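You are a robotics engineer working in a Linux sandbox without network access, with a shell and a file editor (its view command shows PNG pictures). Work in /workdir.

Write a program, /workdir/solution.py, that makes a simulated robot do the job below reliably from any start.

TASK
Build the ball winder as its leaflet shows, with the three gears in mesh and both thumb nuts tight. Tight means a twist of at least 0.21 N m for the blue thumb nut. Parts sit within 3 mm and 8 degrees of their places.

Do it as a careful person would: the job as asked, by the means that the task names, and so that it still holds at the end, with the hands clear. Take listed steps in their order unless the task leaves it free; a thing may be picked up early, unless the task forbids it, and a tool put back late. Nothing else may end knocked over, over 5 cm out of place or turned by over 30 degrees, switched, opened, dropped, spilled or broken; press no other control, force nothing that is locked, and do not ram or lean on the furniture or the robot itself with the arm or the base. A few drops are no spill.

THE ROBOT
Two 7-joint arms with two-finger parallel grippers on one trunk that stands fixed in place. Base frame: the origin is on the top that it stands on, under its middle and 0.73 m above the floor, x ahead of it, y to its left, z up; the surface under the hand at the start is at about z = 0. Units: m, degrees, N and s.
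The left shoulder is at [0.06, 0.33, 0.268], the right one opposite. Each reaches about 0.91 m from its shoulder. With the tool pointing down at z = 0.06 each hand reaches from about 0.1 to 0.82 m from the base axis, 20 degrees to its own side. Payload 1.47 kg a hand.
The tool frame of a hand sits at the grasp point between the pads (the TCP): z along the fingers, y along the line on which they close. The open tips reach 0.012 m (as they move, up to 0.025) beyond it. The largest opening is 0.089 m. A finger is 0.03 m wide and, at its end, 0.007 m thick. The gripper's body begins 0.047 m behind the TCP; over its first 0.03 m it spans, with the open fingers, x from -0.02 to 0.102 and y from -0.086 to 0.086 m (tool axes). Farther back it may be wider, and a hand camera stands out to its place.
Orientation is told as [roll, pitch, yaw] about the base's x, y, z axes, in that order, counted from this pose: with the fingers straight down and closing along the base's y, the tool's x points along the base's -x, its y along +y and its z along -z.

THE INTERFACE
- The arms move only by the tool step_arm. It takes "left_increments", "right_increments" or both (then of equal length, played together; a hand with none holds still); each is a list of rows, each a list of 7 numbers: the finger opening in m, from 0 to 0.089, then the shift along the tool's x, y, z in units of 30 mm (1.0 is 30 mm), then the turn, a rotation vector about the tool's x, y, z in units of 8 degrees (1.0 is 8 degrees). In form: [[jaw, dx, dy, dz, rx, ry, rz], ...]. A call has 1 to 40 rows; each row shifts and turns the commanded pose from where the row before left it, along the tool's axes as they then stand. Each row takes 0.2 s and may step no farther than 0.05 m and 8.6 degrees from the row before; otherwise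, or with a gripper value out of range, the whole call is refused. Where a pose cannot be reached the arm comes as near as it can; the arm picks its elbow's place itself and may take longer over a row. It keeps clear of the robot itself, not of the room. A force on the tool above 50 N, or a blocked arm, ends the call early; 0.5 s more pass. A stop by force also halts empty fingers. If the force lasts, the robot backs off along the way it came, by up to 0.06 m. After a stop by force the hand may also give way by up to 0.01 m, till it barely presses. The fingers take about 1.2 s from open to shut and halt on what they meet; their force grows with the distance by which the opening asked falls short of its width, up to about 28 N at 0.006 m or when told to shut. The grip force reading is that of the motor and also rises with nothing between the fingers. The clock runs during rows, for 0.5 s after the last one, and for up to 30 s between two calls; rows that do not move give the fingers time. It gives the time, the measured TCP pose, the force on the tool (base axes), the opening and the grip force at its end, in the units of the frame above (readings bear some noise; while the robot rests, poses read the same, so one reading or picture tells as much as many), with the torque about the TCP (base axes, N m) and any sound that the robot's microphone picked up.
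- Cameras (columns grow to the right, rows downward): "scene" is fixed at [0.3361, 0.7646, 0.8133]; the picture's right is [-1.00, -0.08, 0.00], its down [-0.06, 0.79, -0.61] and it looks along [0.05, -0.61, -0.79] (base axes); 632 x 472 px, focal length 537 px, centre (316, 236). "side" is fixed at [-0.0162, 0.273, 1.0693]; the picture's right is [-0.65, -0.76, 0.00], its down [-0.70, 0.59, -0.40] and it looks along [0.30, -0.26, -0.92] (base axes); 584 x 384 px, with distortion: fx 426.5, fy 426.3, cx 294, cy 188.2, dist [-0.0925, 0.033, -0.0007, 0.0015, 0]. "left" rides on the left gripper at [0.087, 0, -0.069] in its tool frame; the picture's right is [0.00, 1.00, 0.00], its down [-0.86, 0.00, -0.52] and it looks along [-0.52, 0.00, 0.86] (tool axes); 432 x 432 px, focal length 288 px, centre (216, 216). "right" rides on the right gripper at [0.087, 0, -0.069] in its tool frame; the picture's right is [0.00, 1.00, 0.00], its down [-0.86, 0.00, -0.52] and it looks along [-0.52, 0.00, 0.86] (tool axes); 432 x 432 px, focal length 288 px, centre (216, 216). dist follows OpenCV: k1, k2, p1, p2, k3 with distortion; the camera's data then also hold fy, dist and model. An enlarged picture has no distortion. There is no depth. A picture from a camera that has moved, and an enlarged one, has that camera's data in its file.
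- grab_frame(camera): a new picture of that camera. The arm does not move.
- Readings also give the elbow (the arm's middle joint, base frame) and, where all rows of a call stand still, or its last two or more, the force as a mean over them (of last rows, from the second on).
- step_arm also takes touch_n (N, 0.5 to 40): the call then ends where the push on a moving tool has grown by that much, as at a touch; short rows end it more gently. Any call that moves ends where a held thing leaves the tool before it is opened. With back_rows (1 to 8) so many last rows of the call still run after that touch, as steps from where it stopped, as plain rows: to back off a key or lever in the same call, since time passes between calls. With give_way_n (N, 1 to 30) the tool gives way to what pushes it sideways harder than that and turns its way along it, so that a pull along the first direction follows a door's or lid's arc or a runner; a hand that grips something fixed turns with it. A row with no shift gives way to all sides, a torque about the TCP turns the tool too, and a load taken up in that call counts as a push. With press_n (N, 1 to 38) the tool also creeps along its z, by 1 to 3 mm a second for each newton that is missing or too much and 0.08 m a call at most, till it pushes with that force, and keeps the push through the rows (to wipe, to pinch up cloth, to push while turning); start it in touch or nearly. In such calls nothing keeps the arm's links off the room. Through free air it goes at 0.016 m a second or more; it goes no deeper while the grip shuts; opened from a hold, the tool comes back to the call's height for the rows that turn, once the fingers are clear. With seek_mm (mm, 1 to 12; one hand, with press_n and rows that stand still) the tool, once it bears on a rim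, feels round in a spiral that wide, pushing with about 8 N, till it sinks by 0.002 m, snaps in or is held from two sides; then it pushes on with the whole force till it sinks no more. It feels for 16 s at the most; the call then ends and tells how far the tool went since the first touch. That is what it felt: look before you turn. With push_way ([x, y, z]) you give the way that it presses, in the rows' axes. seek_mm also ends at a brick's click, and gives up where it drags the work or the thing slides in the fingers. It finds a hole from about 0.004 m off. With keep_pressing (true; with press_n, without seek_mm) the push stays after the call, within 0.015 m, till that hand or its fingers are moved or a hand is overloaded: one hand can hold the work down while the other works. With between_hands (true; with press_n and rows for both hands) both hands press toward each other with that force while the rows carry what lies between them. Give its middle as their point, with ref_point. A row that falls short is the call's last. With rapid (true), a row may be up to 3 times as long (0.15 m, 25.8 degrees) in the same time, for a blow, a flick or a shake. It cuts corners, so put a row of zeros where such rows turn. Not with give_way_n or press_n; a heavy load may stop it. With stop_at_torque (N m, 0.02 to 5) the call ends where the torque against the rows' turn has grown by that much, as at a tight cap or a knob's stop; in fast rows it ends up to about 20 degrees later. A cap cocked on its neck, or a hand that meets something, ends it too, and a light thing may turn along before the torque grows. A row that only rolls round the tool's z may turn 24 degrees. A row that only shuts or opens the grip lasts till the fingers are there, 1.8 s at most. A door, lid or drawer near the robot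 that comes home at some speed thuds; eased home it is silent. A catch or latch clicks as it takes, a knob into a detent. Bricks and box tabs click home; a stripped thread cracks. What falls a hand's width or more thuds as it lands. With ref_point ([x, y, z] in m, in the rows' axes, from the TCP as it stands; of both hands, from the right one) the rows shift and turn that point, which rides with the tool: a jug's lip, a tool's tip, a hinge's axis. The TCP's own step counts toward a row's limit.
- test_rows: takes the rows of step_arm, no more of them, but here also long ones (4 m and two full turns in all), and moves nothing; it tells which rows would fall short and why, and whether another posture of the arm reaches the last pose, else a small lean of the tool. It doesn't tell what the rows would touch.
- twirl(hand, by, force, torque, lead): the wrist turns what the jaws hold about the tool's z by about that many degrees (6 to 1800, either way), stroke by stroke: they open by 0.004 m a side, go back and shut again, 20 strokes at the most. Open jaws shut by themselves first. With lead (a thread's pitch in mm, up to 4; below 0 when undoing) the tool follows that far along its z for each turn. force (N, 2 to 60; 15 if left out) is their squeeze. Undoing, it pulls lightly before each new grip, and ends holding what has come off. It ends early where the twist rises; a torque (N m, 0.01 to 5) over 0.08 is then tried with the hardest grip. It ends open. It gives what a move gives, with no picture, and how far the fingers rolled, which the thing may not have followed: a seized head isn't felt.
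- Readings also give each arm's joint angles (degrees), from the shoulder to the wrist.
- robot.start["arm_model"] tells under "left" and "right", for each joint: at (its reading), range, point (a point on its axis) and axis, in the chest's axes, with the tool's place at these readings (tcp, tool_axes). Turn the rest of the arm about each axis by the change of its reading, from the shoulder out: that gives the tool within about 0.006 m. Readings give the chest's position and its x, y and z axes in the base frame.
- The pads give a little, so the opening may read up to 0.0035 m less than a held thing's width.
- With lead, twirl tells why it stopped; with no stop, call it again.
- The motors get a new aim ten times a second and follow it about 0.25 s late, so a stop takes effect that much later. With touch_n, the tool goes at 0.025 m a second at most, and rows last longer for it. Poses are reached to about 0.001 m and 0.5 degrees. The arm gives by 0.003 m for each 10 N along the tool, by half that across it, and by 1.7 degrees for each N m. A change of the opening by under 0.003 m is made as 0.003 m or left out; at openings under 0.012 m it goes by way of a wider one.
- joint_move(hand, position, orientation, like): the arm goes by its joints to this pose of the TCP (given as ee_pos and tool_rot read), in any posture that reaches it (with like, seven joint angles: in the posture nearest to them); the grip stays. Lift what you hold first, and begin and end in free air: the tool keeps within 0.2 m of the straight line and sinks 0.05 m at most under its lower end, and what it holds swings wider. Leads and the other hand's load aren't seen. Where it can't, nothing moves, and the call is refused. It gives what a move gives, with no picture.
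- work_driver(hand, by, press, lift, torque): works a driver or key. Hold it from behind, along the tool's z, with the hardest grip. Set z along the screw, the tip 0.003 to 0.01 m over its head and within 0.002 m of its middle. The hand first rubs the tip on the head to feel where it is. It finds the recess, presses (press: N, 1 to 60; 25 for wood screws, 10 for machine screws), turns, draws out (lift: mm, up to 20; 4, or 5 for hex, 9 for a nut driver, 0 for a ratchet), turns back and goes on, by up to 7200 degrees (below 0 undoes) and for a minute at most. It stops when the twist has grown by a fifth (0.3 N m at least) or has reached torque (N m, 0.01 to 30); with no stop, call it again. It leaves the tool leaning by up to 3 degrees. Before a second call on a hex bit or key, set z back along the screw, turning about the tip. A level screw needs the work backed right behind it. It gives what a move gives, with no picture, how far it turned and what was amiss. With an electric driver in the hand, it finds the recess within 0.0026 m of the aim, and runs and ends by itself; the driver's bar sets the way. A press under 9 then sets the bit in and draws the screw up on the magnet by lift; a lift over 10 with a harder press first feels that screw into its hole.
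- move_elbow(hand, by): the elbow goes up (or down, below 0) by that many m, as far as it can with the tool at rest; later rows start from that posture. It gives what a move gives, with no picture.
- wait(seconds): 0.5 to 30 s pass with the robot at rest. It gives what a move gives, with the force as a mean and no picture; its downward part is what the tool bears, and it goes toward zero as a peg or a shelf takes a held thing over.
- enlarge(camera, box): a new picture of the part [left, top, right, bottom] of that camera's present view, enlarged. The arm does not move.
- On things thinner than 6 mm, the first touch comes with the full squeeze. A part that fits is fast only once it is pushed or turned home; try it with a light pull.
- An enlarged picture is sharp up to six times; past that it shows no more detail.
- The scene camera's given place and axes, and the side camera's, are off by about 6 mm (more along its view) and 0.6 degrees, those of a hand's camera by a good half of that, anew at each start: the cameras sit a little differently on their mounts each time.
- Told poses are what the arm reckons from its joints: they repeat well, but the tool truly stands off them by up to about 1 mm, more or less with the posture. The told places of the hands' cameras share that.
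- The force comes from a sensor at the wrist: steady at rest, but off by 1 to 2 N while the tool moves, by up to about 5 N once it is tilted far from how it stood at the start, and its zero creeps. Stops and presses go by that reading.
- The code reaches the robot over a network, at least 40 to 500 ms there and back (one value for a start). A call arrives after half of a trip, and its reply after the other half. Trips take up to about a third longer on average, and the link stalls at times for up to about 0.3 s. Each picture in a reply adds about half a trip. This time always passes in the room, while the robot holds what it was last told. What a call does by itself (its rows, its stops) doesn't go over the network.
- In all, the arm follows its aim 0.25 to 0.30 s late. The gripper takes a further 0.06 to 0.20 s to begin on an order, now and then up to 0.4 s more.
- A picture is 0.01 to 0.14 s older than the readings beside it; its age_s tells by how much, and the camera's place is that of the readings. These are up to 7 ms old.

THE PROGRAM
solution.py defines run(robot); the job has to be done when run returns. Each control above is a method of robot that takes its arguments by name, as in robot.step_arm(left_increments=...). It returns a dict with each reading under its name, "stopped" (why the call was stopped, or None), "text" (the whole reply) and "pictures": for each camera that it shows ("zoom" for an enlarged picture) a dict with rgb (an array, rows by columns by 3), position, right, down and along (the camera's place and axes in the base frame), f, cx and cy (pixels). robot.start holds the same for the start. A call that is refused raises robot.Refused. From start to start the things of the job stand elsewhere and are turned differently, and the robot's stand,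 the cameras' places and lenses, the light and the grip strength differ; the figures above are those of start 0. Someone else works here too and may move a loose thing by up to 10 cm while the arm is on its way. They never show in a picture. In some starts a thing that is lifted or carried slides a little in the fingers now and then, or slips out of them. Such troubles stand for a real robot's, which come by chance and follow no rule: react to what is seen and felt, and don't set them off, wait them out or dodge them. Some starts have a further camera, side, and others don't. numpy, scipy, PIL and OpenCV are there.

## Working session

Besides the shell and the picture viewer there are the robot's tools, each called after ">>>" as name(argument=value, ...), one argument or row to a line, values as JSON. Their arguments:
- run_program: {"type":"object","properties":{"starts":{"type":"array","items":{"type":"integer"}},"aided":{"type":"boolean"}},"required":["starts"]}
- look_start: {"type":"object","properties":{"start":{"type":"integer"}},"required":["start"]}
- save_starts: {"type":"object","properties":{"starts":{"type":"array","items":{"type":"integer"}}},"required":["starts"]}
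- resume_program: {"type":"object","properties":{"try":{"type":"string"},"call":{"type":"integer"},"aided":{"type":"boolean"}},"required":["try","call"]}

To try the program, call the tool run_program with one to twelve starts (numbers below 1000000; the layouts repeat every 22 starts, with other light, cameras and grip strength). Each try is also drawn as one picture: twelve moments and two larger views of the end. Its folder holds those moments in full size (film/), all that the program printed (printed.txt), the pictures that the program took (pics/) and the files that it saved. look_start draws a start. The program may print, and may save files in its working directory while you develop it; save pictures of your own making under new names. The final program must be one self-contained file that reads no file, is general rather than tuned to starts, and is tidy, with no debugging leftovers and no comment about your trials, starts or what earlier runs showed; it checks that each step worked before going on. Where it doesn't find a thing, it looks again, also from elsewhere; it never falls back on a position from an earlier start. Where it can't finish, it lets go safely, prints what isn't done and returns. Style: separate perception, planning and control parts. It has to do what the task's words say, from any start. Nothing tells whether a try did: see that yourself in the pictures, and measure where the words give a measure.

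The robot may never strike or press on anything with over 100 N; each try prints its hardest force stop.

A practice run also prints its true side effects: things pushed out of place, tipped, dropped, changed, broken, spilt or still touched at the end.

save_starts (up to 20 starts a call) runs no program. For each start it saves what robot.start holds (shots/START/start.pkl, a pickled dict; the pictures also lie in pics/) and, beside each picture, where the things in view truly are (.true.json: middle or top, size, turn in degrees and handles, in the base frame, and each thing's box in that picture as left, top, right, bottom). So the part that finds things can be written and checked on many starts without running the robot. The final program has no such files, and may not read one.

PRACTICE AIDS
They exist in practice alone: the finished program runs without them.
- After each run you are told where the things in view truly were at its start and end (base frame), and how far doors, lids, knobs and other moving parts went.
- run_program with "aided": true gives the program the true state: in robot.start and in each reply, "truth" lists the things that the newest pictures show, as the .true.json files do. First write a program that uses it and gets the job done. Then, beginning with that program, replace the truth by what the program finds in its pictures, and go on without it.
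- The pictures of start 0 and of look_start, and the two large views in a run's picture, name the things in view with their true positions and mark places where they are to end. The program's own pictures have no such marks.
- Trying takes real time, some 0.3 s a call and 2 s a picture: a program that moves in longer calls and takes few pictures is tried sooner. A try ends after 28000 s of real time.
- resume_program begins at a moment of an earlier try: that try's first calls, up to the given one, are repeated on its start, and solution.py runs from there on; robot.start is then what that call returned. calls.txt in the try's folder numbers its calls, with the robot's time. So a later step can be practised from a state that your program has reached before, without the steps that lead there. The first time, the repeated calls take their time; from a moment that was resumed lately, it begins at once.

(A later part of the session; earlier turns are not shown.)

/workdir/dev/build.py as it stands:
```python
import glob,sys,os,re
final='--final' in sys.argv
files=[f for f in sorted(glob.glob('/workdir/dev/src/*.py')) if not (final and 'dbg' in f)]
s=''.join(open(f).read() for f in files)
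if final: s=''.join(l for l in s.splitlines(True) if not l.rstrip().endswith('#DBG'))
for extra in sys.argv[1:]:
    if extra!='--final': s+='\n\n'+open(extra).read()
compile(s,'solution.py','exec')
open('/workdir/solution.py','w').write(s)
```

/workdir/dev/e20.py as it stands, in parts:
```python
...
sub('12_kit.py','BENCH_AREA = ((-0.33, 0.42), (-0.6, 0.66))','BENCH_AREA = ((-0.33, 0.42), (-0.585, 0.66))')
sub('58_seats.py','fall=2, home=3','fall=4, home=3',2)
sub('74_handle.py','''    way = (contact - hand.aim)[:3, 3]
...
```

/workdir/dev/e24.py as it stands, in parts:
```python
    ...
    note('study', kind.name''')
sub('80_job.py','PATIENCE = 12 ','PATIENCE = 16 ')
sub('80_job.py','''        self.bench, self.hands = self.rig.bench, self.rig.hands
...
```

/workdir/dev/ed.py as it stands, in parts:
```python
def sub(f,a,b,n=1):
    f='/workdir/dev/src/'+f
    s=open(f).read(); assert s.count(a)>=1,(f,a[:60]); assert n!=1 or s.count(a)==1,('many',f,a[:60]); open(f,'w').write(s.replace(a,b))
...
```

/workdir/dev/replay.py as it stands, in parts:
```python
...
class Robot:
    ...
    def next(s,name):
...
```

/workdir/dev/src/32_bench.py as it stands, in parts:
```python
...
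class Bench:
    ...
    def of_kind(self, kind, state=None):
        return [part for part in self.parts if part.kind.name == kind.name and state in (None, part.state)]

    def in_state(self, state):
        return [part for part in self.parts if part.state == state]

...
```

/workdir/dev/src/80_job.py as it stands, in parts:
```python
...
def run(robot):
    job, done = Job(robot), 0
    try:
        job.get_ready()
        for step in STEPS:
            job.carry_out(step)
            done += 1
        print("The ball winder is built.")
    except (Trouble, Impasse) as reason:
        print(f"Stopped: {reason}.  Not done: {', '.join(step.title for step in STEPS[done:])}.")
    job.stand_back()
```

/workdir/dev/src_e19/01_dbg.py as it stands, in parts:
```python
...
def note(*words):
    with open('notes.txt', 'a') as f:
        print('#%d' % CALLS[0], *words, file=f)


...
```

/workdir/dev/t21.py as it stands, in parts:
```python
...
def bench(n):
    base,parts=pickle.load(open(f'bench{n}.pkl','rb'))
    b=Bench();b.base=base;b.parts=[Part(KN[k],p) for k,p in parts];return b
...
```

```bash
cd /workdir/dev; cat src/72_look.py src/32_bench.py
```

```text
BASE_VIEWS = ((0.27, 0, 0), (0.26, -60, 35), (0.26, 60, 35), (0.27, 0, 50))     # reach, yaw, tilt
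SURVEY_VIEWS = ([(-0.055, y, 0) for y in (0.09, 0.27, 0.44)]                    # x and y from the base, tilt
                + [(0.155, y, 18) for y in (0.44, 0.27, 0.09)])


def try_travel(hand, postures):
    """Go to the first of some postures that can be reached.  Returns whether one could."""
    for posture in postures:
        try:
            hand.travel(posture)
            return True
        except Trouble as trouble:
            note('try_travel', trouble)  #DBG
            if hand.load:
                raise
    return False


def look_from(hand, tool):
    space = hand.airspace()
    return (space.obstacles.clearance(hand.cloud, tool) > 2 * MM
            and try_travel(hand, space.postures(tool, hand.joints)[0][:20:8]))


def find_bearings(hand):
    """Find the base, and calibrate the hand's camera on it.  Returns the pictures taken."""
    optics = hand.optics
    for x, y in ((0.36, 0.1), (0.33, -0.05), (0.4, 0.3), (0.45, 0.0)):
        if not look_from(hand, camera_over([x, y * hand.side, 0], 0.45, 0, 0)):
            continue
        views = [hand.picture()]
        optics.base = find_base(views[0])
        if optics.base is None:
            continue
        if hand.bench.base is None:
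            hand.bench.base = optics.base
        features = apply(optics.base, np.array([(*POST_HOLES[0], 0), (*GUIDE_HOLE, 0), IDLER_AXLE, SPOOL_AXLE]) * MM)
        for reach, yaw, tilt in BASE_VIEWS:
            if look_from(hand, camera_over(apply(optics.base, [0.005, -0.01, 0.011]), reach, yaw * hand.side, tilt)):
                views += [hand.picture(), hand.close_up(features, 20 * MM)]
        if len(views) >= 7 and calibrate(optics, views):
            note('calibrated', hand.name, fmt(optics.base), fmt(optics.mount_error)); keep_optics(hand.rig)  #DBG
            return [view.renewed() for view in views if view.f == views[0].f]
    raise Trouble(f"the {hand.name} camera does not find the base")


def survey(hand, shift=(0.0, 0.0)):
    """Pictures of this hand's half of the bench."""
    views = []
    for x, y, tilt in SURVEY_VIEWS:
        target = hand.optics.base[:3, 3] * [1, 1, 0] + [x + shift[0], (y + shift[1]) * hand.side, 0]
        if look_from(hand, camera_over(target, 0.33, 0, tilt)):
            views.append(hand.picture())
    return views


def look_around(hand, target, size, count, views=(), without=(), close=True):
    """Add pictures of a place from new sides."""
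    views = list(views)
    for _ in range(count):
        postures = viewpoints(hand.space(*without), hand.joints, hand.cloud, target, size, [v.eye for v in views])
        if try_travel(hand, postures[:3]):
            views.append(hand.close_up(target[None], size + 8 * MM) if close else hand.picture())
    return views


def stood_flat(hand, kind, pose):
    """The pose made exactly upright on the ground, or None if it is far from that."""
    around = pose[:3, 3] + 4 * MM * np.array([EX, -EX, EY, -EY])
    grounds = ground_level(hand.bench.base, around) + hand.optics.base[2, 3] - BOARD_LEVEL
    levels = np.add.outer(grounds, np.array(kind.perches if kind.stands else kind.perches[:1]) * MM).ravel()
    level = min(levels, key=lambda z: abs(z - pose[2, 3]))
    if angle_between(pose[:3, 2], EZ) > 6 or abs(level - pose[2, 3]) > 2.5 * MM:
        return None
    upright = turned(pose, swing(pose[:3, 2], EZ), apply(pose, kind.shape.middle))
    return shifted(upright, (level - upright[2, 3]) * EZ)


def remeasure(hand, part, views):
    """Fit a loose part anew, as the last of the views shows it.  Returns whether it is where it was thought."""
    kind, screens = part.kind, hand.bench.screens(part)
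    found, doubt = settle(kind, part.pose, views, screens, spread(3, 1.5, 3, 5)), spread(0.5, 0.5, 0.7, 1)
    uprights = [stood_flat(hand, kind, pose) for pose in (found.pose, part.pose)]
    for upright in [pose for pose in uprights if pose is not None][:1]:
        flat = settle(kind, upright, views, screens, spread(3, 0.4, 0.01, 5))
        if flat.support > found.support - 0.06:
            found, doubt = flat, spread(1, 0.1, 0.01, 2)
    last = settle(kind, found.pose, views[-1:], screens, doubt, 1)
    sure = found.support > 0.5 and last.support > 0.42 and min(found.score, last.score) > FAIR_SCORE
    note('remeasure', kind.name, len(views), 'score %.2f %.2f support %.2f %.2f' % (found.score, last.score, found.support, last.support), fmt(part.pose), '->', fmt(last.pose), 'OK' if sure else 'UNSURE')  #DBG
    show(views[-1], [(kind.shape, last.pose)], ('loose ' if sure else 'unsure ') + kind.name, screens)  #DBG
    if sure:
        part.pose = last.pose
    return sure


def right_way_up(hand, part, found, views):
    """A sighting of a round part or that of its upended twin, whichever is likelier.  Nothing sinks into the bench."""
    def merit(sighting):
        corners = apply(sighting.pose, kind.shape.corners) + (bench.base - hand.optics.base)[2, 3] * EZ
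        sunk = -Obstacles(bench.blocks(part)).distances(corners).min()
        return sighting.score * (1 - 0.06 * max(sunk / MM - 1.5, 0))

    kind, bench = part.kind, hand.bench
    upended = found.pose @ turned(np.eye(4), turn(EX, 180), kind.shape.middle)
    return max(found, settle(kind, upended, views, bench.screens(part), spread(4, 4, 8, 10), 5), key=merit)


def study(hand, part, views=()):
    """Measure a loose part from several sides.  Returns whether it was seen."""
    kind, screens = part.kind, hand.bench.screens(part)
    views = look_around(hand, part.middle, kind.shape.reach, 3 - len(views), views, [part])
    if len(views) < 2:
        return False
    found = settle_turned(kind, part.pose, views, screens, spread(4, 4, 8, 10), 3)
    for tilts in (kind.rests, range(10, 180, 20)):
        if found.score < 0.6 - 0.15 * (tilts != kind.rests) and max(v.likeness(kind.colour).mean() for v in views) > 0.02:
            other = locate(kind, part.middle, 12 * MM, views, screens, hand.bench.ground, tilts)
            found = max(found, other, key=lambda sighting: sighting.score)
    if not kind.period and kind is not WASHER:
        found = right_way_up(hand, part, found, views)
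    note('study', kind.name, len(views), 'score %.2f support %.2f' % (found.score, found.support), fmt(part.pose), '->', fmt(found.pose))  #DBG
    for i, v in enumerate(views): show(v, [(kind.shape, found.pose)], 'study%d %s' % (i, kind.name), screens)  #DBG
    if found.score < FAIR_SCORE or found.support < 0.45:
        return False
    part.pose, part.views = found.pose, views
    return True


def measure_load(hand):
    """Find how the part now sits in the fingers.  Returns whether the picture showed that."""
    load, kind = hand.load, hand.load.part.kind
    view = hand.close_up(apply(hand.held, kind.shape.corners), 10 * MM)
    pose = fit_in_hand(kind, view, load.in_hand, tip_reach(load.width) - 8 * MM, hand.bench.screens())
    note('in hand', kind.name, 'NOT SEEN' if pose is None else 'support %.2f ' % edge_support(kind.shape, pose, [view], hand.bench.screens()) + fmt(inverse(load.in_hand) @ inverse(view.tool) @ pose))  #DBG
    show(view, [(kind.shape, hand.held if pose is None else pose)], 'held ' + kind.name, hand.bench.screens())  #DBG
    if pose is not None:
        load.in_hand = inverse(view.tool) @ pose
    return pose is not None


def sight_base(hand, place):
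    """How the base, with all that is fitted, seems moved at a place, from where the hand now stands."""
    bench, view = hand.bench, hand.picture()
    screens = [(hand.load.part.kind.shape, hand.held)] + [part.piece for part in bench.in_state("loose")]
    fit = Fit(BASE_SHAPE, bench.base, [view], spread(1, 0.7, 0.01, 0.1), screens, frame=make_pose(place),
              riders=[part.piece for part in bench.in_state("fitted")], wobble=0)
    fit.refine(2, 1.5, 1, 0.7, 0.5)
    note('sight', 'support %.2f' % fit.support, mm(fit.values[:3]), 'sd', mm(fit.errors[:3]))  #DBG
    show(view, [(s, fit.motion @ p) for s, p in fit.pieces], 'sight', screens + fit.pieces)  #DBG
    return fit.motion if fit.support > 0.3 else np.eye(4)


def sight_mate(hand, mate, motion):
    """Note how a fitted part has turned on its axle.  Returns how it seems moved, given how the base does."""
    view = hand.close_up(mate.outline)
    screens = hand.bench.screens(mate) + [(hand.load.part.kind.shape, hand.held)]
    fit = Fit(mate.kind.shape, motion @ mate.pose, [view], spread(0.6, 0.4, 0.7, 4), screens,
              frame=motion @ mate.pose, wobble=0)
    fit.search(spread(0.9, 0, 0, 7)).refine(1, 1, 0.7, 0.5)
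    note('mate', mate.kind.name, 'support %.2f seen %.0f' % (fit.support, fit.seen / MM), fmt(inverse(motion @ mate.pose) @ fit.pose))  #DBG
    show(view, [(mate.kind.shape, fit.pose)], 'mate', screens)  #DBG
    if fit.support < 0.45 or fit.seen < 40 * MM:
        return motion
    mate.pose = spun(mate.pose, np.degrees(fit.values[5]))
    return fit.pose @ inverse(mate.pose)


def check_seated(hand, part, step):
    """Look at a part that has been set in, and note how it is turned.  Returns whether it sits right."""
    kind, screens = part.kind, hand.bench.screens(part)
    views = [hand.close_up(part.outline)]
    for _ in range(3):
        found = settle_turned(kind, part.pose, views, screens, spread(1, 1, 1.5, 5), 1.5)
        note('seated', kind.name, len(views), 'score %.2f support %.2f' % (found.score, found.support), fmt(inverse(part.pose) @ found.pose))  #DBG
        show(views[-1], [(kind.shape, found.pose)], 'seated ' + kind.name, screens)  #DBG
        pose = step.seated(part.pose, found.pose)
        if found.support > 0.5 and found.score > 0.1 and pose is not None:
            part.pose = pose
            return True
        if len(views) < 3:
            views = look_around(hand, part.middle, kind.shape.reach, 1, views, [part])
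    return False


def find_on_seat(hand, kind, seat):
    """A part that stands on its seat's pin or in its hole, at whatever height, or None."""
    screens = hand.bench.screens()
    views = look_around(hand, apply(seat.poses[0], kind.shape.middle), kind.shape.reach + seat.entry / 2, 2)
    guesses = [shifted(seat.poses[0], height * seat.axis) for height in np.arange(0, seat.entry + 3 * MM, 3 * MM)]
    found = max((settle_turned(kind, guess, views, screens, spread(1.5, 1.5, 4, 8), 2) for guess in guesses),
                key=lambda sighting: sighting.score)
    note('on seat', kind.name, 'score %.2f support %.2f' % (found.score, found.support), fmt(inverse(seat.poses[0]) @ found.pose))  #DBG
    return Part(kind, found.pose, views=views) if found.score > FAIR_SCORE and found.support > 0.55 else None


@dataclass(eq=False)
class Part:
    kind: Kind
    pose: np.ndarray
    state: str = "loose"        # or "held", "fitted", "prop"
    views: list = field(default_factory=list)   # close-ups of it as it lies now
    doubtful: bool = False      # whether it may have moved since it was measured
    hemmed: bool = False        # whether there has once been no way to take it

    @property
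    def middle(self):
        return apply(self.pose, self.kind.shape.middle)

    @property
    def tilt(self):
        return angle_between(self.pose[:3, 2], EZ)

    @property
    def outline(self):
        return apply(self.pose, self.kind.shape.corners)

    @property
    def blocks(self):
        return [block.at(self.pose, 2 * MM * (self.state == "loose")) for block in self.kind.blocks]

    @property
    def piece(self):
        return self.kind.shape, self.pose


class Bench:
    """What is known of the base and of the parts around it."""

    def __init__(self):
        self.base = None
        self.parts = []
        self.perches = []       # what parts stood on before they were taken
        self.traces = {}        # by the name of each kind that has gone astray, where it was last

    def of_kind(self, kind, state=None):
        return [part for part in self.parts if part.kind.name == kind.name and state in (None, part.state)]

    def in_state(self, state):
        return [part for part in self.parts if part.state == state]

    def others(self, without):
        return [part for part in self.parts if part not in without and part.state != "held"]

    def screens(self, *without):
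        return ([(BASE_SHAPE, self.base), (LEAFLET_SHAPE, self.base)]
                + [part.piece for part in self.others(without)])

    def blocks(self, *without):
        if self.base is None:
            return [slab((-1000, 1000), (520 * side, 1500 * side), (0, 2000)) for side in (1, -1)]
        return ([block.at(self.base) for block in GROUND_BLOCKS + ROOM_BLOCKS + BASE_BLOCKS] + self.perches
                + [block for part in self.others(without) for block in part.blocks])

    def ground(self, points):
        """The level on which a thing would lie at each of some points."""
        level = ground_level(self.base, points)
        for gear in (part for part in self.in_state("fitted") if part.kind.teeth):
            over = np.linalg.norm(points[..., :2] - gear.pose[:2, 3], axis=-1) < 2 * MM * gear.kind.teeth
            level = np.where(over, BOARD_LEVEL + 16 * MM, level)
        return level

    def over_axle(self, point):
        local = apply(inverse(self.base), point)
        return any(distance(local[:2], np.array(axle[:2]) * MM) < 6 * MM for axle in AXLES)

    def missing(self):
        return [kind for kind in KINDS if len(self.of_kind(kind)) < kind.count]

    def add(self, part):
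        self.parts.append(part)
        if part.kind is GUIDE and part.tilt < 10 and self.ground(part.middle) < BOARD_LEVEL:
            self.parts = [other for other in self.parts if other.kind is not GUIDE_STAND]
            self.parts.append(Part(GUIDE_STAND, part.pose, "prop"))

    def lose(self, part, place):
        self.parts.remove(part)
        self.traces[part.kind.name] = place

    def candidates(self, kind, views):
        """Sightings of parts of a kind that are not yet known, the best first."""
        wanted, sightings = kind.count - len(self.of_kind(kind)), []
        places = GroundMap(self.base, *BENCH_AREA, 3 * MM, self.ground).likely_places(kind, views, self.screens())
        for place in itertools.islice(places, wanted + 8):
            screens = self.screens() + [(kind.shape, s.pose) for s in sightings if s.score > FAIR_SCORE]
            near = views_of(place, views)
            if len(near) >= 2:
                found = locate(kind, place, 8 * MM + 0.4 * kind.body.reach, near, screens, self.ground)
                sightings = self._distinct(kind, sightings + [found])
            if sum(s.score > GOOD_SCORE for s in sightings) == wanted:
                break
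        return sightings

    def _distinct(self, kind, sightings):
        """The best of some sightings that take up room of their own."""
        taken, kept = [part.middle for part in self.others(())], []
        for sighting in sorted(sightings, key=lambda s: -s.score):
            middle = apply(sighting.pose, kind.shape.middle)
            if all(distance(middle, other) > min(kind.shape.high[0], 12 * MM) for other in taken):
                taken.append(middle)
                kept.append(sighting)
        return kept

    def take_stock(self, views):
        """Add the parts that the views show."""
        for kind in self.missing():
            sightings = self.candidates(kind, views)
            for sighting in sightings[:kind.count - len(self.of_kind(kind))]:
                LOG.append((kind, sighting, ' '.join('%.2f' % s.score for s in sightings if s.score > 0.1)))  #DBG
                if sighting.score > FAIR_SCORE:
                    self.add(Part(kind, sighting.pose))

    def gone_from(self, view, part):
        """Whether a view shows bare ground where a part was."""
        body = view.mask([(part.kind.body, part.pose)])
        seen = body & view.free(self.screens(part), part.outline[:, 2].min(), 2 * MM)
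        if not view.inside(view.project(part.middle), 10) or seen.sum() < max(0.6 * body.sum(), 40):
            return False
        bare = np.max([view.likeness(ground)[seen] for ground in BACKDROPS[-1]], axis=0).mean()
        return bare > 0.5 and view.likeness(part.kind.colour)[seen].mean() < 0.35
```

```bash
cd /workdir/dev; python3 build.py x_drop.py
```

```text
(no output)
```

>>> run_program(
  starts=[4,44,45,50,57,59],
)

```text
start 4: the program crashed; ended at 236 s after 148 calls; force stops 0; side effects: winder bush is still touched; picture: runs/032_start4/film.png
truly, at the start (base frame, m): flanged brass bush middle [0.187, 0.22, 0.024], turned 124.0 degrees; flanged brass bush middle [0.17, 0.114, 0.015], turned -179.0 degrees; flanged brass bush middle [0.423, 0.116, 0.024], turned 153.0 degrees; large crank gear middle [0.366, 0.354, 0.035], turned 178.0 degrees; white idler gear middle [0.487, 0.196, 0.022], turned 87.0 degrees; black spool gear middle [0.226, 0.297, 0.023], turned 18.0 degrees; steel axle washer middle [0.225, 0.03, 0.019], turned -90.0 degrees; steel axle washer middle [0.225, -0.03, 0.019], turned -90.0 degrees; crank grip middle [0.529, 0.299, 0.037], turned 86.0 degrees; slanted spool head middle [0.535, -0.367, 0.064], turned 145.0 degrees; spool disc middle [0.302, -0.319, 0.019], turned -145.0 degrees; winding spool middle [0.484, -0.302, 0.048], turned -110.0 degrees; wire yarn guide middle [0.335, -0.44, 0.08], turned -90.0 degrees; green tension post middle [0.501, -0.192, 0.035], turned -16.0 degrees; green tension post middle [0.173, -0.42, 0.026], turned 171.0 degrees; blue thumb nut middle [0.174, -0.135, 0.014], turned -18.0 degrees
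truly, at the end (base frame, m): flanged brass bush middle [0.187, 0.22, 0.024], turned 124.0 degrees; flanged brass bush middle [0.17, 0.114, 0.015], turned -179.0 degrees; flanged brass bush middle [0.354, -0.126, 0.081], turned 57.0 degrees; large crank gear middle [0.366, 0.354, 0.035], turned 178.0 degrees; white idler gear middle [0.487, 0.196, 0.022], turned 87.0 degrees; black spool gear middle [0.226, 0.297, 0.023], turned 18.0 degrees; steel axle washer middle [0.225, 0.03, 0.019], turned -90.0 degrees; steel axle washer middle [0.225, -0.03, 0.019], turned -90.0 degrees; crank grip middle [0.529, 0.299, 0.037], turned 86.0 degrees; slanted spool head middle [0.535, -0.367, 0.064], turned 145.0 degrees; spool disc middle [0.302, -0.319, 0.019], turned -145.0 degrees; winding spool middle [0.484, -0.302, 0.048], turned -110.0 degrees; wire yarn guide middle [0.335, -0.44, 0.08], turned -90.0 degrees; green tension post middle [0.501, -0.192, 0.035], turned -16.0 degrees; green tension post middle [0.173, -0.42, 0.026], turned 171.0 degrees; blue thumb nut middle [0.174, -0.135, 0.014], turned -18.0 degrees
Traceback (most recent call last):
  File "solution.py", line 3134, in run
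    job.carry_out(step)
    ~~~~~~~~~~~~~^^^^^^
  File "solution.py", line 3110, in carry_out
    if self.attempt(step):
       ~~~~~~~~~~~~^^^^^^
  File "solution.py", line 3056, in attempt
    set_in(hand, step)
    ~~~~~~^^^^^^^^^^^^
  File "solution.py", line 2885, in set_in
    goal = aim_at(hand, step, pose)
  File "solution.py", line 2780, in aim_at
    mate, near = step.mate(bench), hand.aim
                 ~~~~~~~~~^^^^^^^
  File "solution.py", line 2165, in mate
    return next(iter(bench.of_kind(self.host or self.partner, "fitted")), None)
                     ~~~~~~~~~~~~~^^^^^^^^^^^^^^^^^^^^^^^^^^^^^^^^^^^^^
  File "solution.py", line 1188, in of_kind
    return [part for part in self.parts if part.kind.name == kind.name and state in (None, part.state)]
                                                             ^^^^^^^^^
AttributeError: 'NoneType' object has no attribute 'name'

start 44: the program crashed; ended at 255 s after 141 calls; force stops 0; side effects: winder bush is still touched; picture: runs/032_start44/film.png
truly, at the start (base frame, m): flanged brass bush middle [0.232, 0.357, 0.024], turned -105.0 degrees; flanged brass bush middle [0.431, 0.221, 0.024], turned -127.0 degrees; flanged brass bush middle [0.17, -0.012, 0.015], turned -179.0 degrees; large crank gear middle [0.336, 0.287, 0.035], turned 174.0 degrees; white idler gear middle [0.419, 0.481, 0.019], turned -95.0 degrees; black spool gear middle [0.502, 0.204, 0.023], turned 38.0 degrees; steel axle washer middle [0.225, 0.13, 0.019], turned -90.0 degrees; steel axle washer middle [0.225, 0.07, 0.019], turned -90.0 degrees; crank grip middle [0.474, 0.398, 0.037], turned -114.0 degrees; slanted spool head middle [0.193, -0.27, 0.064], turned 132.0 degrees; spool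 disc middle [0.485, -0.096, 0.019], turned 123.0 degrees; winding spool middle [0.265, -0.374, 0.048], turned 123.0 degrees; wire yarn guide middle [0.335, -0.34, 0.08], turned -90.0 degrees; green tension post middle [0.175, 0.099, 0.026], turned 56.0 degrees; green tension post middle [0.428, -0.244, 0.035], turned 66.0 degrees; blue thumb nut middle [0.504, 0.051, 0.02], turned 95.0 degrees
truly, at the end (base frame, m): flanged brass bush middle [0.232, 0.357, 0.024], turned -105.0 degrees; flanged brass bush middle [0.354, -0.027, 0.086], turned -142.0 degrees; flanged brass bush middle [0.17, -0.012, 0.015], turned -179.0 degrees; large crank gear middle [0.336, 0.287, 0.035], turned 174.0 degrees; white idler gear middle [0.419, 0.481, 0.019], turned -95.0 degrees; black spool gear middle [0.502, 0.204, 0.023], turned 38.0 degrees; steel axle washer middle [0.225, 0.13, 0.019], turned -90.0 degrees; steel axle washer middle [0.225, 0.07, 0.019], turned -90.0 degrees; crank grip middle [0.474, 0.398, 0.037], turned -114.0 degrees; slanted spool head middle [0.193, -0.27, 0.064], turned 132.0 degrees; spool disc middle [0.485, -0.096, 0.019], turned 123.0 degrees; winding spool middle [0.265, -0.374, 0.048], turned 123.0 degrees; wire yarn guide middle [0.335, -0.34, 0.08], turned -90.0 degrees; green tension post middle [0.175, 0.099, 0.026], turned 56.0 degrees; green tension post middle [0.428, -0.244, 0.035], turned 66.0 degrees; blue thumb nut middle [0.504, 0.051, 0.02], turned 95.0 degrees
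Traceback (most recent call last):
  File "solution.py", line 3134, in run
    job.carry_out(step)
    ~~~~~~~~~~~~~^^^^^^
  File "solution.py", line 3110, in carry_out
    if self.attempt(step):
       ~~~~~~~~~~~~^^^^^^
  File "solution.py", line 3056, in attempt
    set_in(hand, step)
    ~~~~~~^^^^^^^^^^^^
  File "solution.py", line 2885, in set_in
    goal = aim_at(hand, step, pose)
  File "solution.py", line 2780, in aim_at
    mate, near = step.mate(bench), hand.aim
                 ~~~~~~~~~^^^^^^^
  File "solution.py", line 2165, in mate
    return next(iter(bench.of_kind(self.host or self.partner, "fitted")), None)
                     ~~~~~~~~~~~~~^^^^^^^^^^^^^^^^^^^^^^^^^^^^^^^^^^^^^
  File "solution.py", line 1188, in of_kind
    return [part for part in self.parts if part.kind.name == kind.name and state in (None, part.state)]
                                                             ^^^^^^^^^
AttributeError: 'NoneType' object has no attribute 'name'

start 45: the program crashed; ended at 227 s after 143 calls; force stops 0; side effects: winder bush is still touched; picture: runs/032_start45/film.png
truly, at the start (base frame, m): flanged brass bush middle [0.208, 0.275, 0.024], turned 111.0 degrees; flanged brass bush middle [0.458, 0.159, 0.024], turned -129.0 degrees; flanged brass bush middle [0.171, 0.331, 0.019], turned 80.0 degrees; large crank gear middle [0.35, 0.26, 0.035], turned -90.0 degrees; white idler gear middle [0.443, 0.409, 0.022], turned -134.0 degrees; black spool gear middle [0.303, 0.433, 0.02], turned 96.0 degrees; steel axle washer middle [0.225, 0.08, 0.019], turned -90.0 degrees; steel axle washer middle [0.225, 0.02, 0.019], turned -90.0 degrees; crank grip middle [0.532, 0.338, 0.037], turned 111.0 degrees; slanted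 spool head middle [0.23, -0.423, 0.064], turned 152.0 degrees; spool disc middle [0.469, -0.273, 0.019], turned 93.0 degrees; winding spool middle [0.286, -0.23, 0.048], turned 104.0 degrees; wire yarn guide middle [0.335, -0.39, 0.08], turned -90.0 degrees; green tension post middle [0.466, -0.145, 0.035], turned 121.0 degrees; green tension post middle [0.472, -0.188, 0.035], turned -126.0 degrees; blue thumb nut middle [0.338, -0.188, 0.02], turned -62.0 degrees
truly, at the end (base frame, m): flanged brass bush middle [0.208, 0.275, 0.024], turned 111.0 degrees; flanged brass bush middle [0.356, -0.075, 0.086], turned -173.0 degrees; flanged brass bush middle [0.171, 0.331, 0.019], turned 80.0 degrees; large crank gear middle [0.35, 0.26, 0.035], turned -90.0 degrees; white idler gear middle [0.443, 0.409, 0.022], turned -134.0 degrees; black spool gear middle [0.303, 0.433, 0.02], turned 96.0 degrees; steel axle washer middle [0.225, 0.08, 0.019], turned -90.0 degrees; steel axle washer middle [0.225, 0.02, 0.019], turned -90.0 degrees; crank grip middle [0.532, 0.338, 0.037], turned 111.0 degrees; slanted spool head middle [0.23, -0.423, 0.064], turned 152.0 degrees; spool disc middle [0.469, -0.273, 0.019], turned 93.0 degrees; winding spool middle [0.286, -0.23, 0.048], turned 104.0 degrees; wire yarn guide middle [0.335, -0.39, 0.08], turned -90.0 degrees; green tension post middle [0.466, -0.145, 0.035], turned 121.0 degrees; green tension post middle [0.472, -0.188, 0.035], turned -126.0 degrees; blue thumb nut middle [0.338, -0.188, 0.02], turned -62.0 degrees
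Traceback (most recent call last):
  File "solution.py", line 3134, in run
    job.carry_out(step)
    ~~~~~~~~~~~~~^^^^^^
  File "solution.py", line 3110, in carry_out
    if self.attempt(step):
       ~~~~~~~~~~~~^^^^^^
  File "solution.py", line 3056, in attempt
    set_in(hand, step)
    ~~~~~~^^^^^^^^^^^^
  File "solution.py", line 2885, in set_in
    goal = aim_at(hand, step, pose)
  File "solution.py", line 2780, in aim_at
    mate, near = step.mate(bench), hand.aim
                 ~~~~~~~~~^^^^^^^
  File "solution.py", line 2165, in mate
    return next(iter(bench.of_kind(self.host or self.partner, "fitted")), None)
                     ~~~~~~~~~~~~~^^^^^^^^^^^^^^^^^^^^^^^^^^^^^^^^^^^^^
  File "solution.py", line 1188, in of_kind
    return [part for part in self.parts if part.kind.name == kind.name and state in (None, part.state)]
                                                             ^^^^^^^^^
AttributeError: 'NoneType' object has no attribute 'name'

start 50: the program crashed; ended at 281 s after 144 calls; force stops 0; side effects: winder bush is still touched; picture: runs/032_start50/film.png
truly, at the start (base frame, m): flanged brass bush middle [0.358, 0.36, 0.024], turned 129.0 degrees; flanged brass bush middle [0.529, 0.293, 0.024], turned 113.0 degrees; flanged brass bush middle [0.448, 0.288, 0.024], turned -109.0 degrees; large crank gear middle [0.35, 0.26, 0.035], turned -90.0 degrees; white idler gear middle [0.19, 0.305, 0.022], turned -2.0 degrees; black spool gear middle [0.201, 0.215, 0.023], turned 87.0 degrees; steel axle washer middle [0.225, 0.08, 0.019], turned -90.0 degrees; steel axle washer middle [0.225, 0.02, 0.019], turned -90.0 degrees; crank grip middle [0.258, 0.348, 0.037], turned -98.0 degrees; slanted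 spool head middle [0.467, -0.168, 0.064], turned 19.0 degrees; spool disc middle [0.484, -0.434, 0.019], turned -117.0 degrees; winding spool middle [0.531, -0.285, 0.048], turned 148.0 degrees; wire yarn guide middle [0.335, -0.39, 0.08], turned -90.0 degrees; green tension post middle [0.229, -0.296, 0.035], turned -14.0 degrees; green tension post middle [0.28, -0.427, 0.035], turned 50.0 degrees; blue thumb nut middle [0.384, -0.205, 0.02], turned -36.0 degrees
truly, at the end (base frame, m): flanged brass bush middle [0.358, 0.36, 0.024], turned 129.0 degrees; flanged brass bush middle [0.529, 0.293, 0.024], turned 113.0 degrees; flanged brass bush middle [0.355, -0.075, 0.085], turned -140.0 degrees; large crank gear middle [0.35, 0.26, 0.035], turned -90.0 degrees; white idler gear middle [0.19, 0.305, 0.022], turned -2.0 degrees; black spool gear middle [0.201, 0.215, 0.023], turned 87.0 degrees; steel axle washer middle [0.225, 0.08, 0.019], turned -90.0 degrees; steel axle washer middle [0.225, 0.02, 0.019], turned -90.0 degrees; crank grip middle [0.258, 0.348, 0.037], turned -98.0 degrees; slanted spool head middle [0.467, -0.168, 0.064], turned 19.0 degrees; spool disc middle [0.484, -0.434, 0.019], turned -117.0 degrees; winding spool middle [0.531, -0.285, 0.048], turned 148.0 degrees; wire yarn guide middle [0.335, -0.39, 0.08], turned -90.0 degrees; green tension post middle [0.229, -0.296, 0.035], turned -14.0 degrees; green tension post middle [0.28, -0.427, 0.035], turned 50.0 degrees; blue thumb nut middle [0.384, -0.205, 0.02], turned -36.0 degrees
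Traceback (most recent call last):
  File "solution.py", line 3134, in run
    job.carry_out(step)
    ~~~~~~~~~~~~~^^^^^^
  File "solution.py", line 3110, in carry_out
    if self.attempt(step):
       ~~~~~~~~~~~~^^^^^^
  File "solution.py", line 3056, in attempt
    set_in(hand, step)
    ~~~~~~^^^^^^^^^^^^
  File "solution.py", line 2885, in set_in
    goal = aim_at(hand, step, pose)
  File "solution.py", line 2780, in aim_at
    mate, near = step.mate(bench), hand.aim
                 ~~~~~~~~~^^^^^^^
  File "solution.py", line 2165, in mate
    return next(iter(bench.of_kind(self.host or self.partner, "fitted")), None)
                     ~~~~~~~~~~~~~^^^^^^^^^^^^^^^^^^^^^^^^^^^^^^^^^^^^^
  File "solution.py", line 1188, in of_kind
    return [part for part in self.parts if part.kind.name == kind.name and state in (None, part.state)]
                                                             ^^^^^^^^^
AttributeError: 'NoneType' object has no attribute 'name'

start 57: the program crashed; ended at 229 s after 136 calls; force stops 0; side effects: winder bush is still touched; picture: runs/032_start57/film.png
truly, at the start (base frame, m): flanged brass bush middle [0.217, 0.445, 0.024], turned 93.0 degrees; flanged brass bush middle [0.34, 0.22, 0.024], turned 70.0 degrees; flanged brass bush middle [0.264, 0.261, 0.024], turned -113.0 degrees; large crank gear middle [0.469, 0.301, 0.035], turned -68.0 degrees; white idler gear middle [0.489, 0.476, 0.02], turned 81.0 degrees; black spool gear middle [0.322, 0.387, 0.023], turned -47.0 degrees; steel axle washer middle [0.225, 0.13, 0.019], turned -90.0 degrees; steel axle washer middle [0.225, 0.07, 0.019], turned -90.0 degrees; crank grip middle [0.476, 0.076, 0.037], turned 137.0 degrees; slanted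 spool head middle [0.235, -0.331, 0.064], turned -71.0 degrees; spool disc middle [0.496, -0.341, 0.019], turned 105.0 degrees; winding spool middle [0.117, 0.07, 0.016], turned -94.0 degrees; wire yarn guide middle [0.335, -0.34, 0.08], turned -90.0 degrees; green tension post middle [0.445, -0.082, 0.035], turned -87.0 degrees; green tension post middle [0.385, -0.15, 0.035], turned -137.0 degrees; blue thumb nut middle [0.312, -0.228, 0.02], turned -88.0 degrees
truly, at the end (base frame, m): flanged brass bush middle [0.217, 0.445, 0.024], turned 93.0 degrees; flanged brass bush middle [0.355, -0.026, 0.085], turned -80.0 degrees; flanged brass bush middle [0.264, 0.261, 0.024], turned -113.0 degrees; large crank gear middle [0.469, 0.301, 0.035], turned -68.0 degrees; white idler gear middle [0.489, 0.476, 0.02], turned 81.0 degrees; black spool gear middle [0.322, 0.387, 0.023], turned -47.0 degrees; steel axle washer middle [0.225, 0.13, 0.019], turned -90.0 degrees; steel axle washer middle [0.225, 0.07, 0.019], turned -90.0 degrees; crank grip middle [0.476, 0.076, 0.037], turned 137.0 degrees; slanted spool head middle [0.235, -0.331, 0.064], turned -71.0 degrees; spool disc middle [0.496, -0.341, 0.019], turned 105.0 degrees; winding spool middle [0.117, 0.07, 0.016], turned -94.0 degrees; wire yarn guide middle [0.335, -0.34, 0.08], turned -90.0 degrees; green tension post middle [0.445, -0.082, 0.035], turned -87.0 degrees; green tension post middle [0.385, -0.15, 0.035], turned -137.0 degrees; blue thumb nut middle [0.312, -0.228, 0.02], turned -88.0 degrees
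Traceback (most recent call last):
  File "solution.py", line 3134, in run
    job.carry_out(step)
    ~~~~~~~~~~~~~^^^^^^
  File "solution.py", line 3110, in carry_out
    if self.attempt(step):
       ~~~~~~~~~~~~^^^^^^
  File "solution.py", line 3056, in attempt
    set_in(hand, step)
    ~~~~~~^^^^^^^^^^^^
  File "solution.py", line 2885, in set_in
    goal = aim_at(hand, step, pose)
  File "solution.py", line 2780, in aim_at
    mate, near = step.mate(bench), hand.aim
                 ~~~~~~~~~^^^^^^^
  File "solution.py", line 2165, in mate
    return next(iter(bench.of_kind(self.host or self.partner, "fitted")), None)
                     ~~~~~~~~~~~~~^^^^^^^^^^^^^^^^^^^^^^^^^^^^^^^^^^^^^
  File "solution.py", line 1188, in of_kind
    return [part for part in self.parts if part.kind.name == kind.name and state in (None, part.state)]
                                                             ^^^^^^^^^
AttributeError: 'NoneType' object has no attribute 'name'

start 59: the program crashed; ended at 236 s after 139 calls; force stops 0; side effects: winder bush is still touched; picture: runs/032_start59/film.png
truly, at the start (base frame, m): flanged brass bush middle [0.259, 0.334, 0.024], turned 85.0 degrees; flanged brass bush middle [0.494, 0.345, 0.024], turned -47.0 degrees; flanged brass bush middle [0.489, 0.229, 0.024], turned 77.0 degrees; large crank gear middle [0.35, 0.31, 0.035], turned -90.0 degrees; white idler gear middle [0.225, 0.469, 0.022], turned 173.0 degrees; black spool gear middle [0.493, 0.475, 0.022], turned 138.0 degrees; steel axle washer middle [0.225, 0.13, 0.019], turned -90.0 degrees; steel axle washer middle [0.225, 0.07, 0.019], turned -90.0 degrees; crank grip middle [0.536, 0.284, 0.037], turned 27.0 degrees; slanted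 spool head middle [0.393, -0.307, 0.064], turned 37.0 degrees; spool disc middle [0.189, -0.133, 0.019], turned 88.0 degrees; winding spool middle [0.218, -0.028, 0.048], turned -179.0 degrees; wire yarn guide middle [0.335, -0.34, 0.08], turned -90.0 degrees; green tension post middle [0.177, 0.043, 0.026], turned 41.0 degrees; green tension post middle [0.431, -0.238, 0.035], turned 98.0 degrees; blue thumb nut middle [0.505, -0.111, 0.02], turned 19.0 degrees
truly, at the end (base frame, m): flanged brass bush middle [0.259, 0.334, 0.024], turned 85.0 degrees; flanged brass bush middle [0.355, -0.025, 0.086], turned -137.0 degrees; flanged brass bush middle [0.489, 0.229, 0.024], turned 77.0 degrees; large crank gear middle [0.35, 0.31, 0.035], turned -90.0 degrees; white idler gear middle [0.225, 0.469, 0.022], turned 173.0 degrees; black spool gear middle [0.493, 0.475, 0.022], turned 138.0 degrees; steel axle washer middle [0.225, 0.13, 0.019], turned -90.0 degrees; steel axle washer middle [0.225, 0.07, 0.019], turned -90.0 degrees; crank grip middle [0.536, 0.284, 0.037], turned 27.0 degrees; slanted spool head middle [0.393, -0.307, 0.064], turned 37.0 degrees; spool disc middle [0.189, -0.133, 0.019], turned 88.0 degrees; winding spool middle [0.218, -0.028, 0.048], turned -179.0 degrees; wire yarn guide middle [0.335, -0.34, 0.08], turned -90.0 degrees; green tension post middle [0.177, 0.043, 0.026], turned 41.0 degrees; green tension post middle [0.431, -0.238, 0.035], turned 98.0 degrees; blue thumb nut middle [0.505, -0.111, 0.02], turned 19.0 degrees
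Traceback (most recent call last):
  File "solution.py", line 3134, in run
    job.carry_out(step)
    ~~~~~~~~~~~~~^^^^^^
  File "solution.py", line 3110, in carry_out
    if self.attempt(step):
       ~~~~~~~~~~~~^^^^^^
  File "solution.py", line 3056, in attempt
    set_in(hand, step)
    ~~~~~~^^^^^^^^^^^^
  File "solution.py", line 2885, in set_in
    goal = aim_at(hand, step, pose)
  File "solution.py", line 2780, in aim_at
    mate, near = step.mate(bench), hand.aim
                 ~~~~~~~~~^^^^^^^
  File "solution.py", line 2165, in mate
    return next(iter(bench.of_kind(self.host or self.partner, "fitted")), None)
                     ~~~~~~~~~~~~~^^^^^^^^^^^^^^^^^^^^^^^^^^^^^^^^^^^^^
  File "solution.py", line 1188, in of_kind
    return [part for part in self.parts if part.kind.name == kind.name and state in (None, part.state)]
                                                             ^^^^^^^^^
AttributeError: 'NoneType' object has no attribute 'name'
```

```bash
cd /workdir/dev; cat ed.py; cat src/01_dbg.py; grep -n "of_kind" src/*.py; python3 -c "import pyflakes" ; python3 -c "import pylint"; cat > e26.py <<'E'
from ed import *
sub('58_seats.py','''        return next(iter(bench.of_kind(self.host or self.partner, "fitted")), None)''',
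'''        return next((part for part in bench.in_state("fitted") if part.kind in (self.host, self.partner)), None)''')
sub('80_job.py','''    except (Trouble, Impasse) as reason:
''','''    except Exception as reason:     # whatever it is, the hands still have to let go
        if not isinstance(reason, (Trouble, Impasse)): import traceback; note('CRASH', traceback.format_exc()); traceback.print_exc()  #DBG
''')
E
python3 e26.py; python3 build.py x_drop.py
```

```text
def sub(f,a,b,n=1):
    f='/workdir/dev/src/'+f
    s=open(f).read(); assert s.count(a)>=1,(f,a[:60]); assert n!=1 or s.count(a)==1,('many',f,a[:60]); open(f,'w').write(s.replace(a,b))
def between(f,a,b,new):
    f='/workdir/dev/src/'+f
    s=open(f).read(); i=s.index(a); j=s.index(b,i) if b else len(s); open(f,'w').write(s[:i]+new+s[j:])


LOG = []
CALLS = [0]
VERBOSE = [0]
SHOTS = []


def fmt(pose):
    z = pose[:3, 2]
    return '(%.2f %.2f %.2f) tilt %.2f@%.0f yaw %.1f' % (*(pose[:3, 3] * 1000), angle_between(z, EZ), heading(z), heading(pose[:3, 0]))


def mm(v):
    return '[' + ' '.join('%.2f' % (x * 1000) for x in np.ravel(v)) + ']'


def note(*words):
    with open('notes.txt', 'a') as f:
        print('#%d' % CALLS[0], *words, file=f)


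def trace(control, arguments, reply):
    CALLS[0] += 1
    import pickle
    with open('replies.pkl', 'ab') as f:
        pickle.dump((control, arguments, dict(reply, text=reply['text'][-600:], pictures={k: dict(p, rgb=cv2.imencode('.png', p['rgb'])[1]) for k, p in reply.get('pictures', {}).items()})), f)
    if control in ('grab_frame', 'enlarge') or 'left_ee_pos' not in reply:
        return
    h = arguments.get('hand') or ('left' if 'left_increments' in arguments else 'right' if 'right_increments' in arguments else VERBOSE[0] or 'left')
    VERBOSE[0] = h
    with open('trace.txt', 'a') as f:
        opts = {k: v for k, v in arguments.items() if 'increments' not in k and k not in ('like', 'position', 'orientation', 'hand')}
        print('#%d' % CALLS[0], '%.1f' % reply['t'], control, h, len(arguments.get(h + '_increments', [])), opts, mm(reply[h + '_ee_pos']), reply[h + '_tool_rot'], 'F', reply[h + '_contact_force'],
              'M', reply[h + '_moment'], 'jaw', reply[h + '_opening'], reply[h + '_grip_force'], reply['stopped'], reply.get('sound') or '', file=f)
        if control == 'twirl' or 'seek_mm' in arguments or 'press_n' in arguments or 'heard' in reply['text'] or 'sound' in reply['text']:
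            print('   TEXT', ' | '.join(l for l in reply['text'].split('\n') if not l.startswith(('left_', 'right_', 'chest', 't:'))), file=f)


def show(view, items, label, screens=()):
    im = cv2.resize(view.rgb[..., ::-1], None, fx=1.5, fy=1.5, interpolation=cv2.INTER_CUBIC).copy()
    for shape, pose in items:
        e = expected_edges(view, shape, pose, screens_before(view, shape, pose, screens))
        for p, o in zip(e.pixels, e.outline):
            cv2.circle(im, tuple((((p + 0.5) * 1.5 - 0.5) * 16).round().astype(int).tolist()), 12, (255, 0, 255) if o else (255, 80, 0), -1, cv2.LINE_AA, 4)
    cv2.putText(im, '#%d %s' % (CALLS[0], label), (3, 18), 0, 0.6, (0, 255, 255), 1)
    cv2.imwrite('o%04d_%s.jpg' % (CALLS[0], label.split()[0]), im)


def keep_optics(rig):
    import pickle
    pickle.dump({n: (h.optics.mount_error, h.optics.gains, h.optics.base) for n, h in rig.hands.items()}, open('optics.pkl', 'wb'))
src/32_bench.py:42:    def of_kind(self, kind, state=None):
src/32_bench.py:74:        return [kind for kind in KINDS if len(self.of_kind(kind)) < kind.count]
src/32_bench.py:88:        wanted, sightings = kind.count - len(self.of_kind(kind)), []
src/32_bench.py:114:            for sighting in sightings[:kind.count - len(self.of_kind(kind))]:
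src/58_seats.py:43:        return next(iter(bench.of_kind(self.host or self.partner, "fitted")), None)
src/80_job.py:103:        errands = [Errand(self.spaces(part), part) for part in bench.of_kind(step.kind, "loose")]
src/80_job.py:135:        if not self.bench.of_kind(step.kind, "loose"):Traceback (most recent call last):
  File "<string>", line 1, in <module>
    import pyflakes
ModuleNotFoundError: No module named 'pyflakes'
Traceback (most recent call last):
  File "<string>", line 1, in <module>
    import pylint
ModuleNotFoundError: No module named 'pylint'
```

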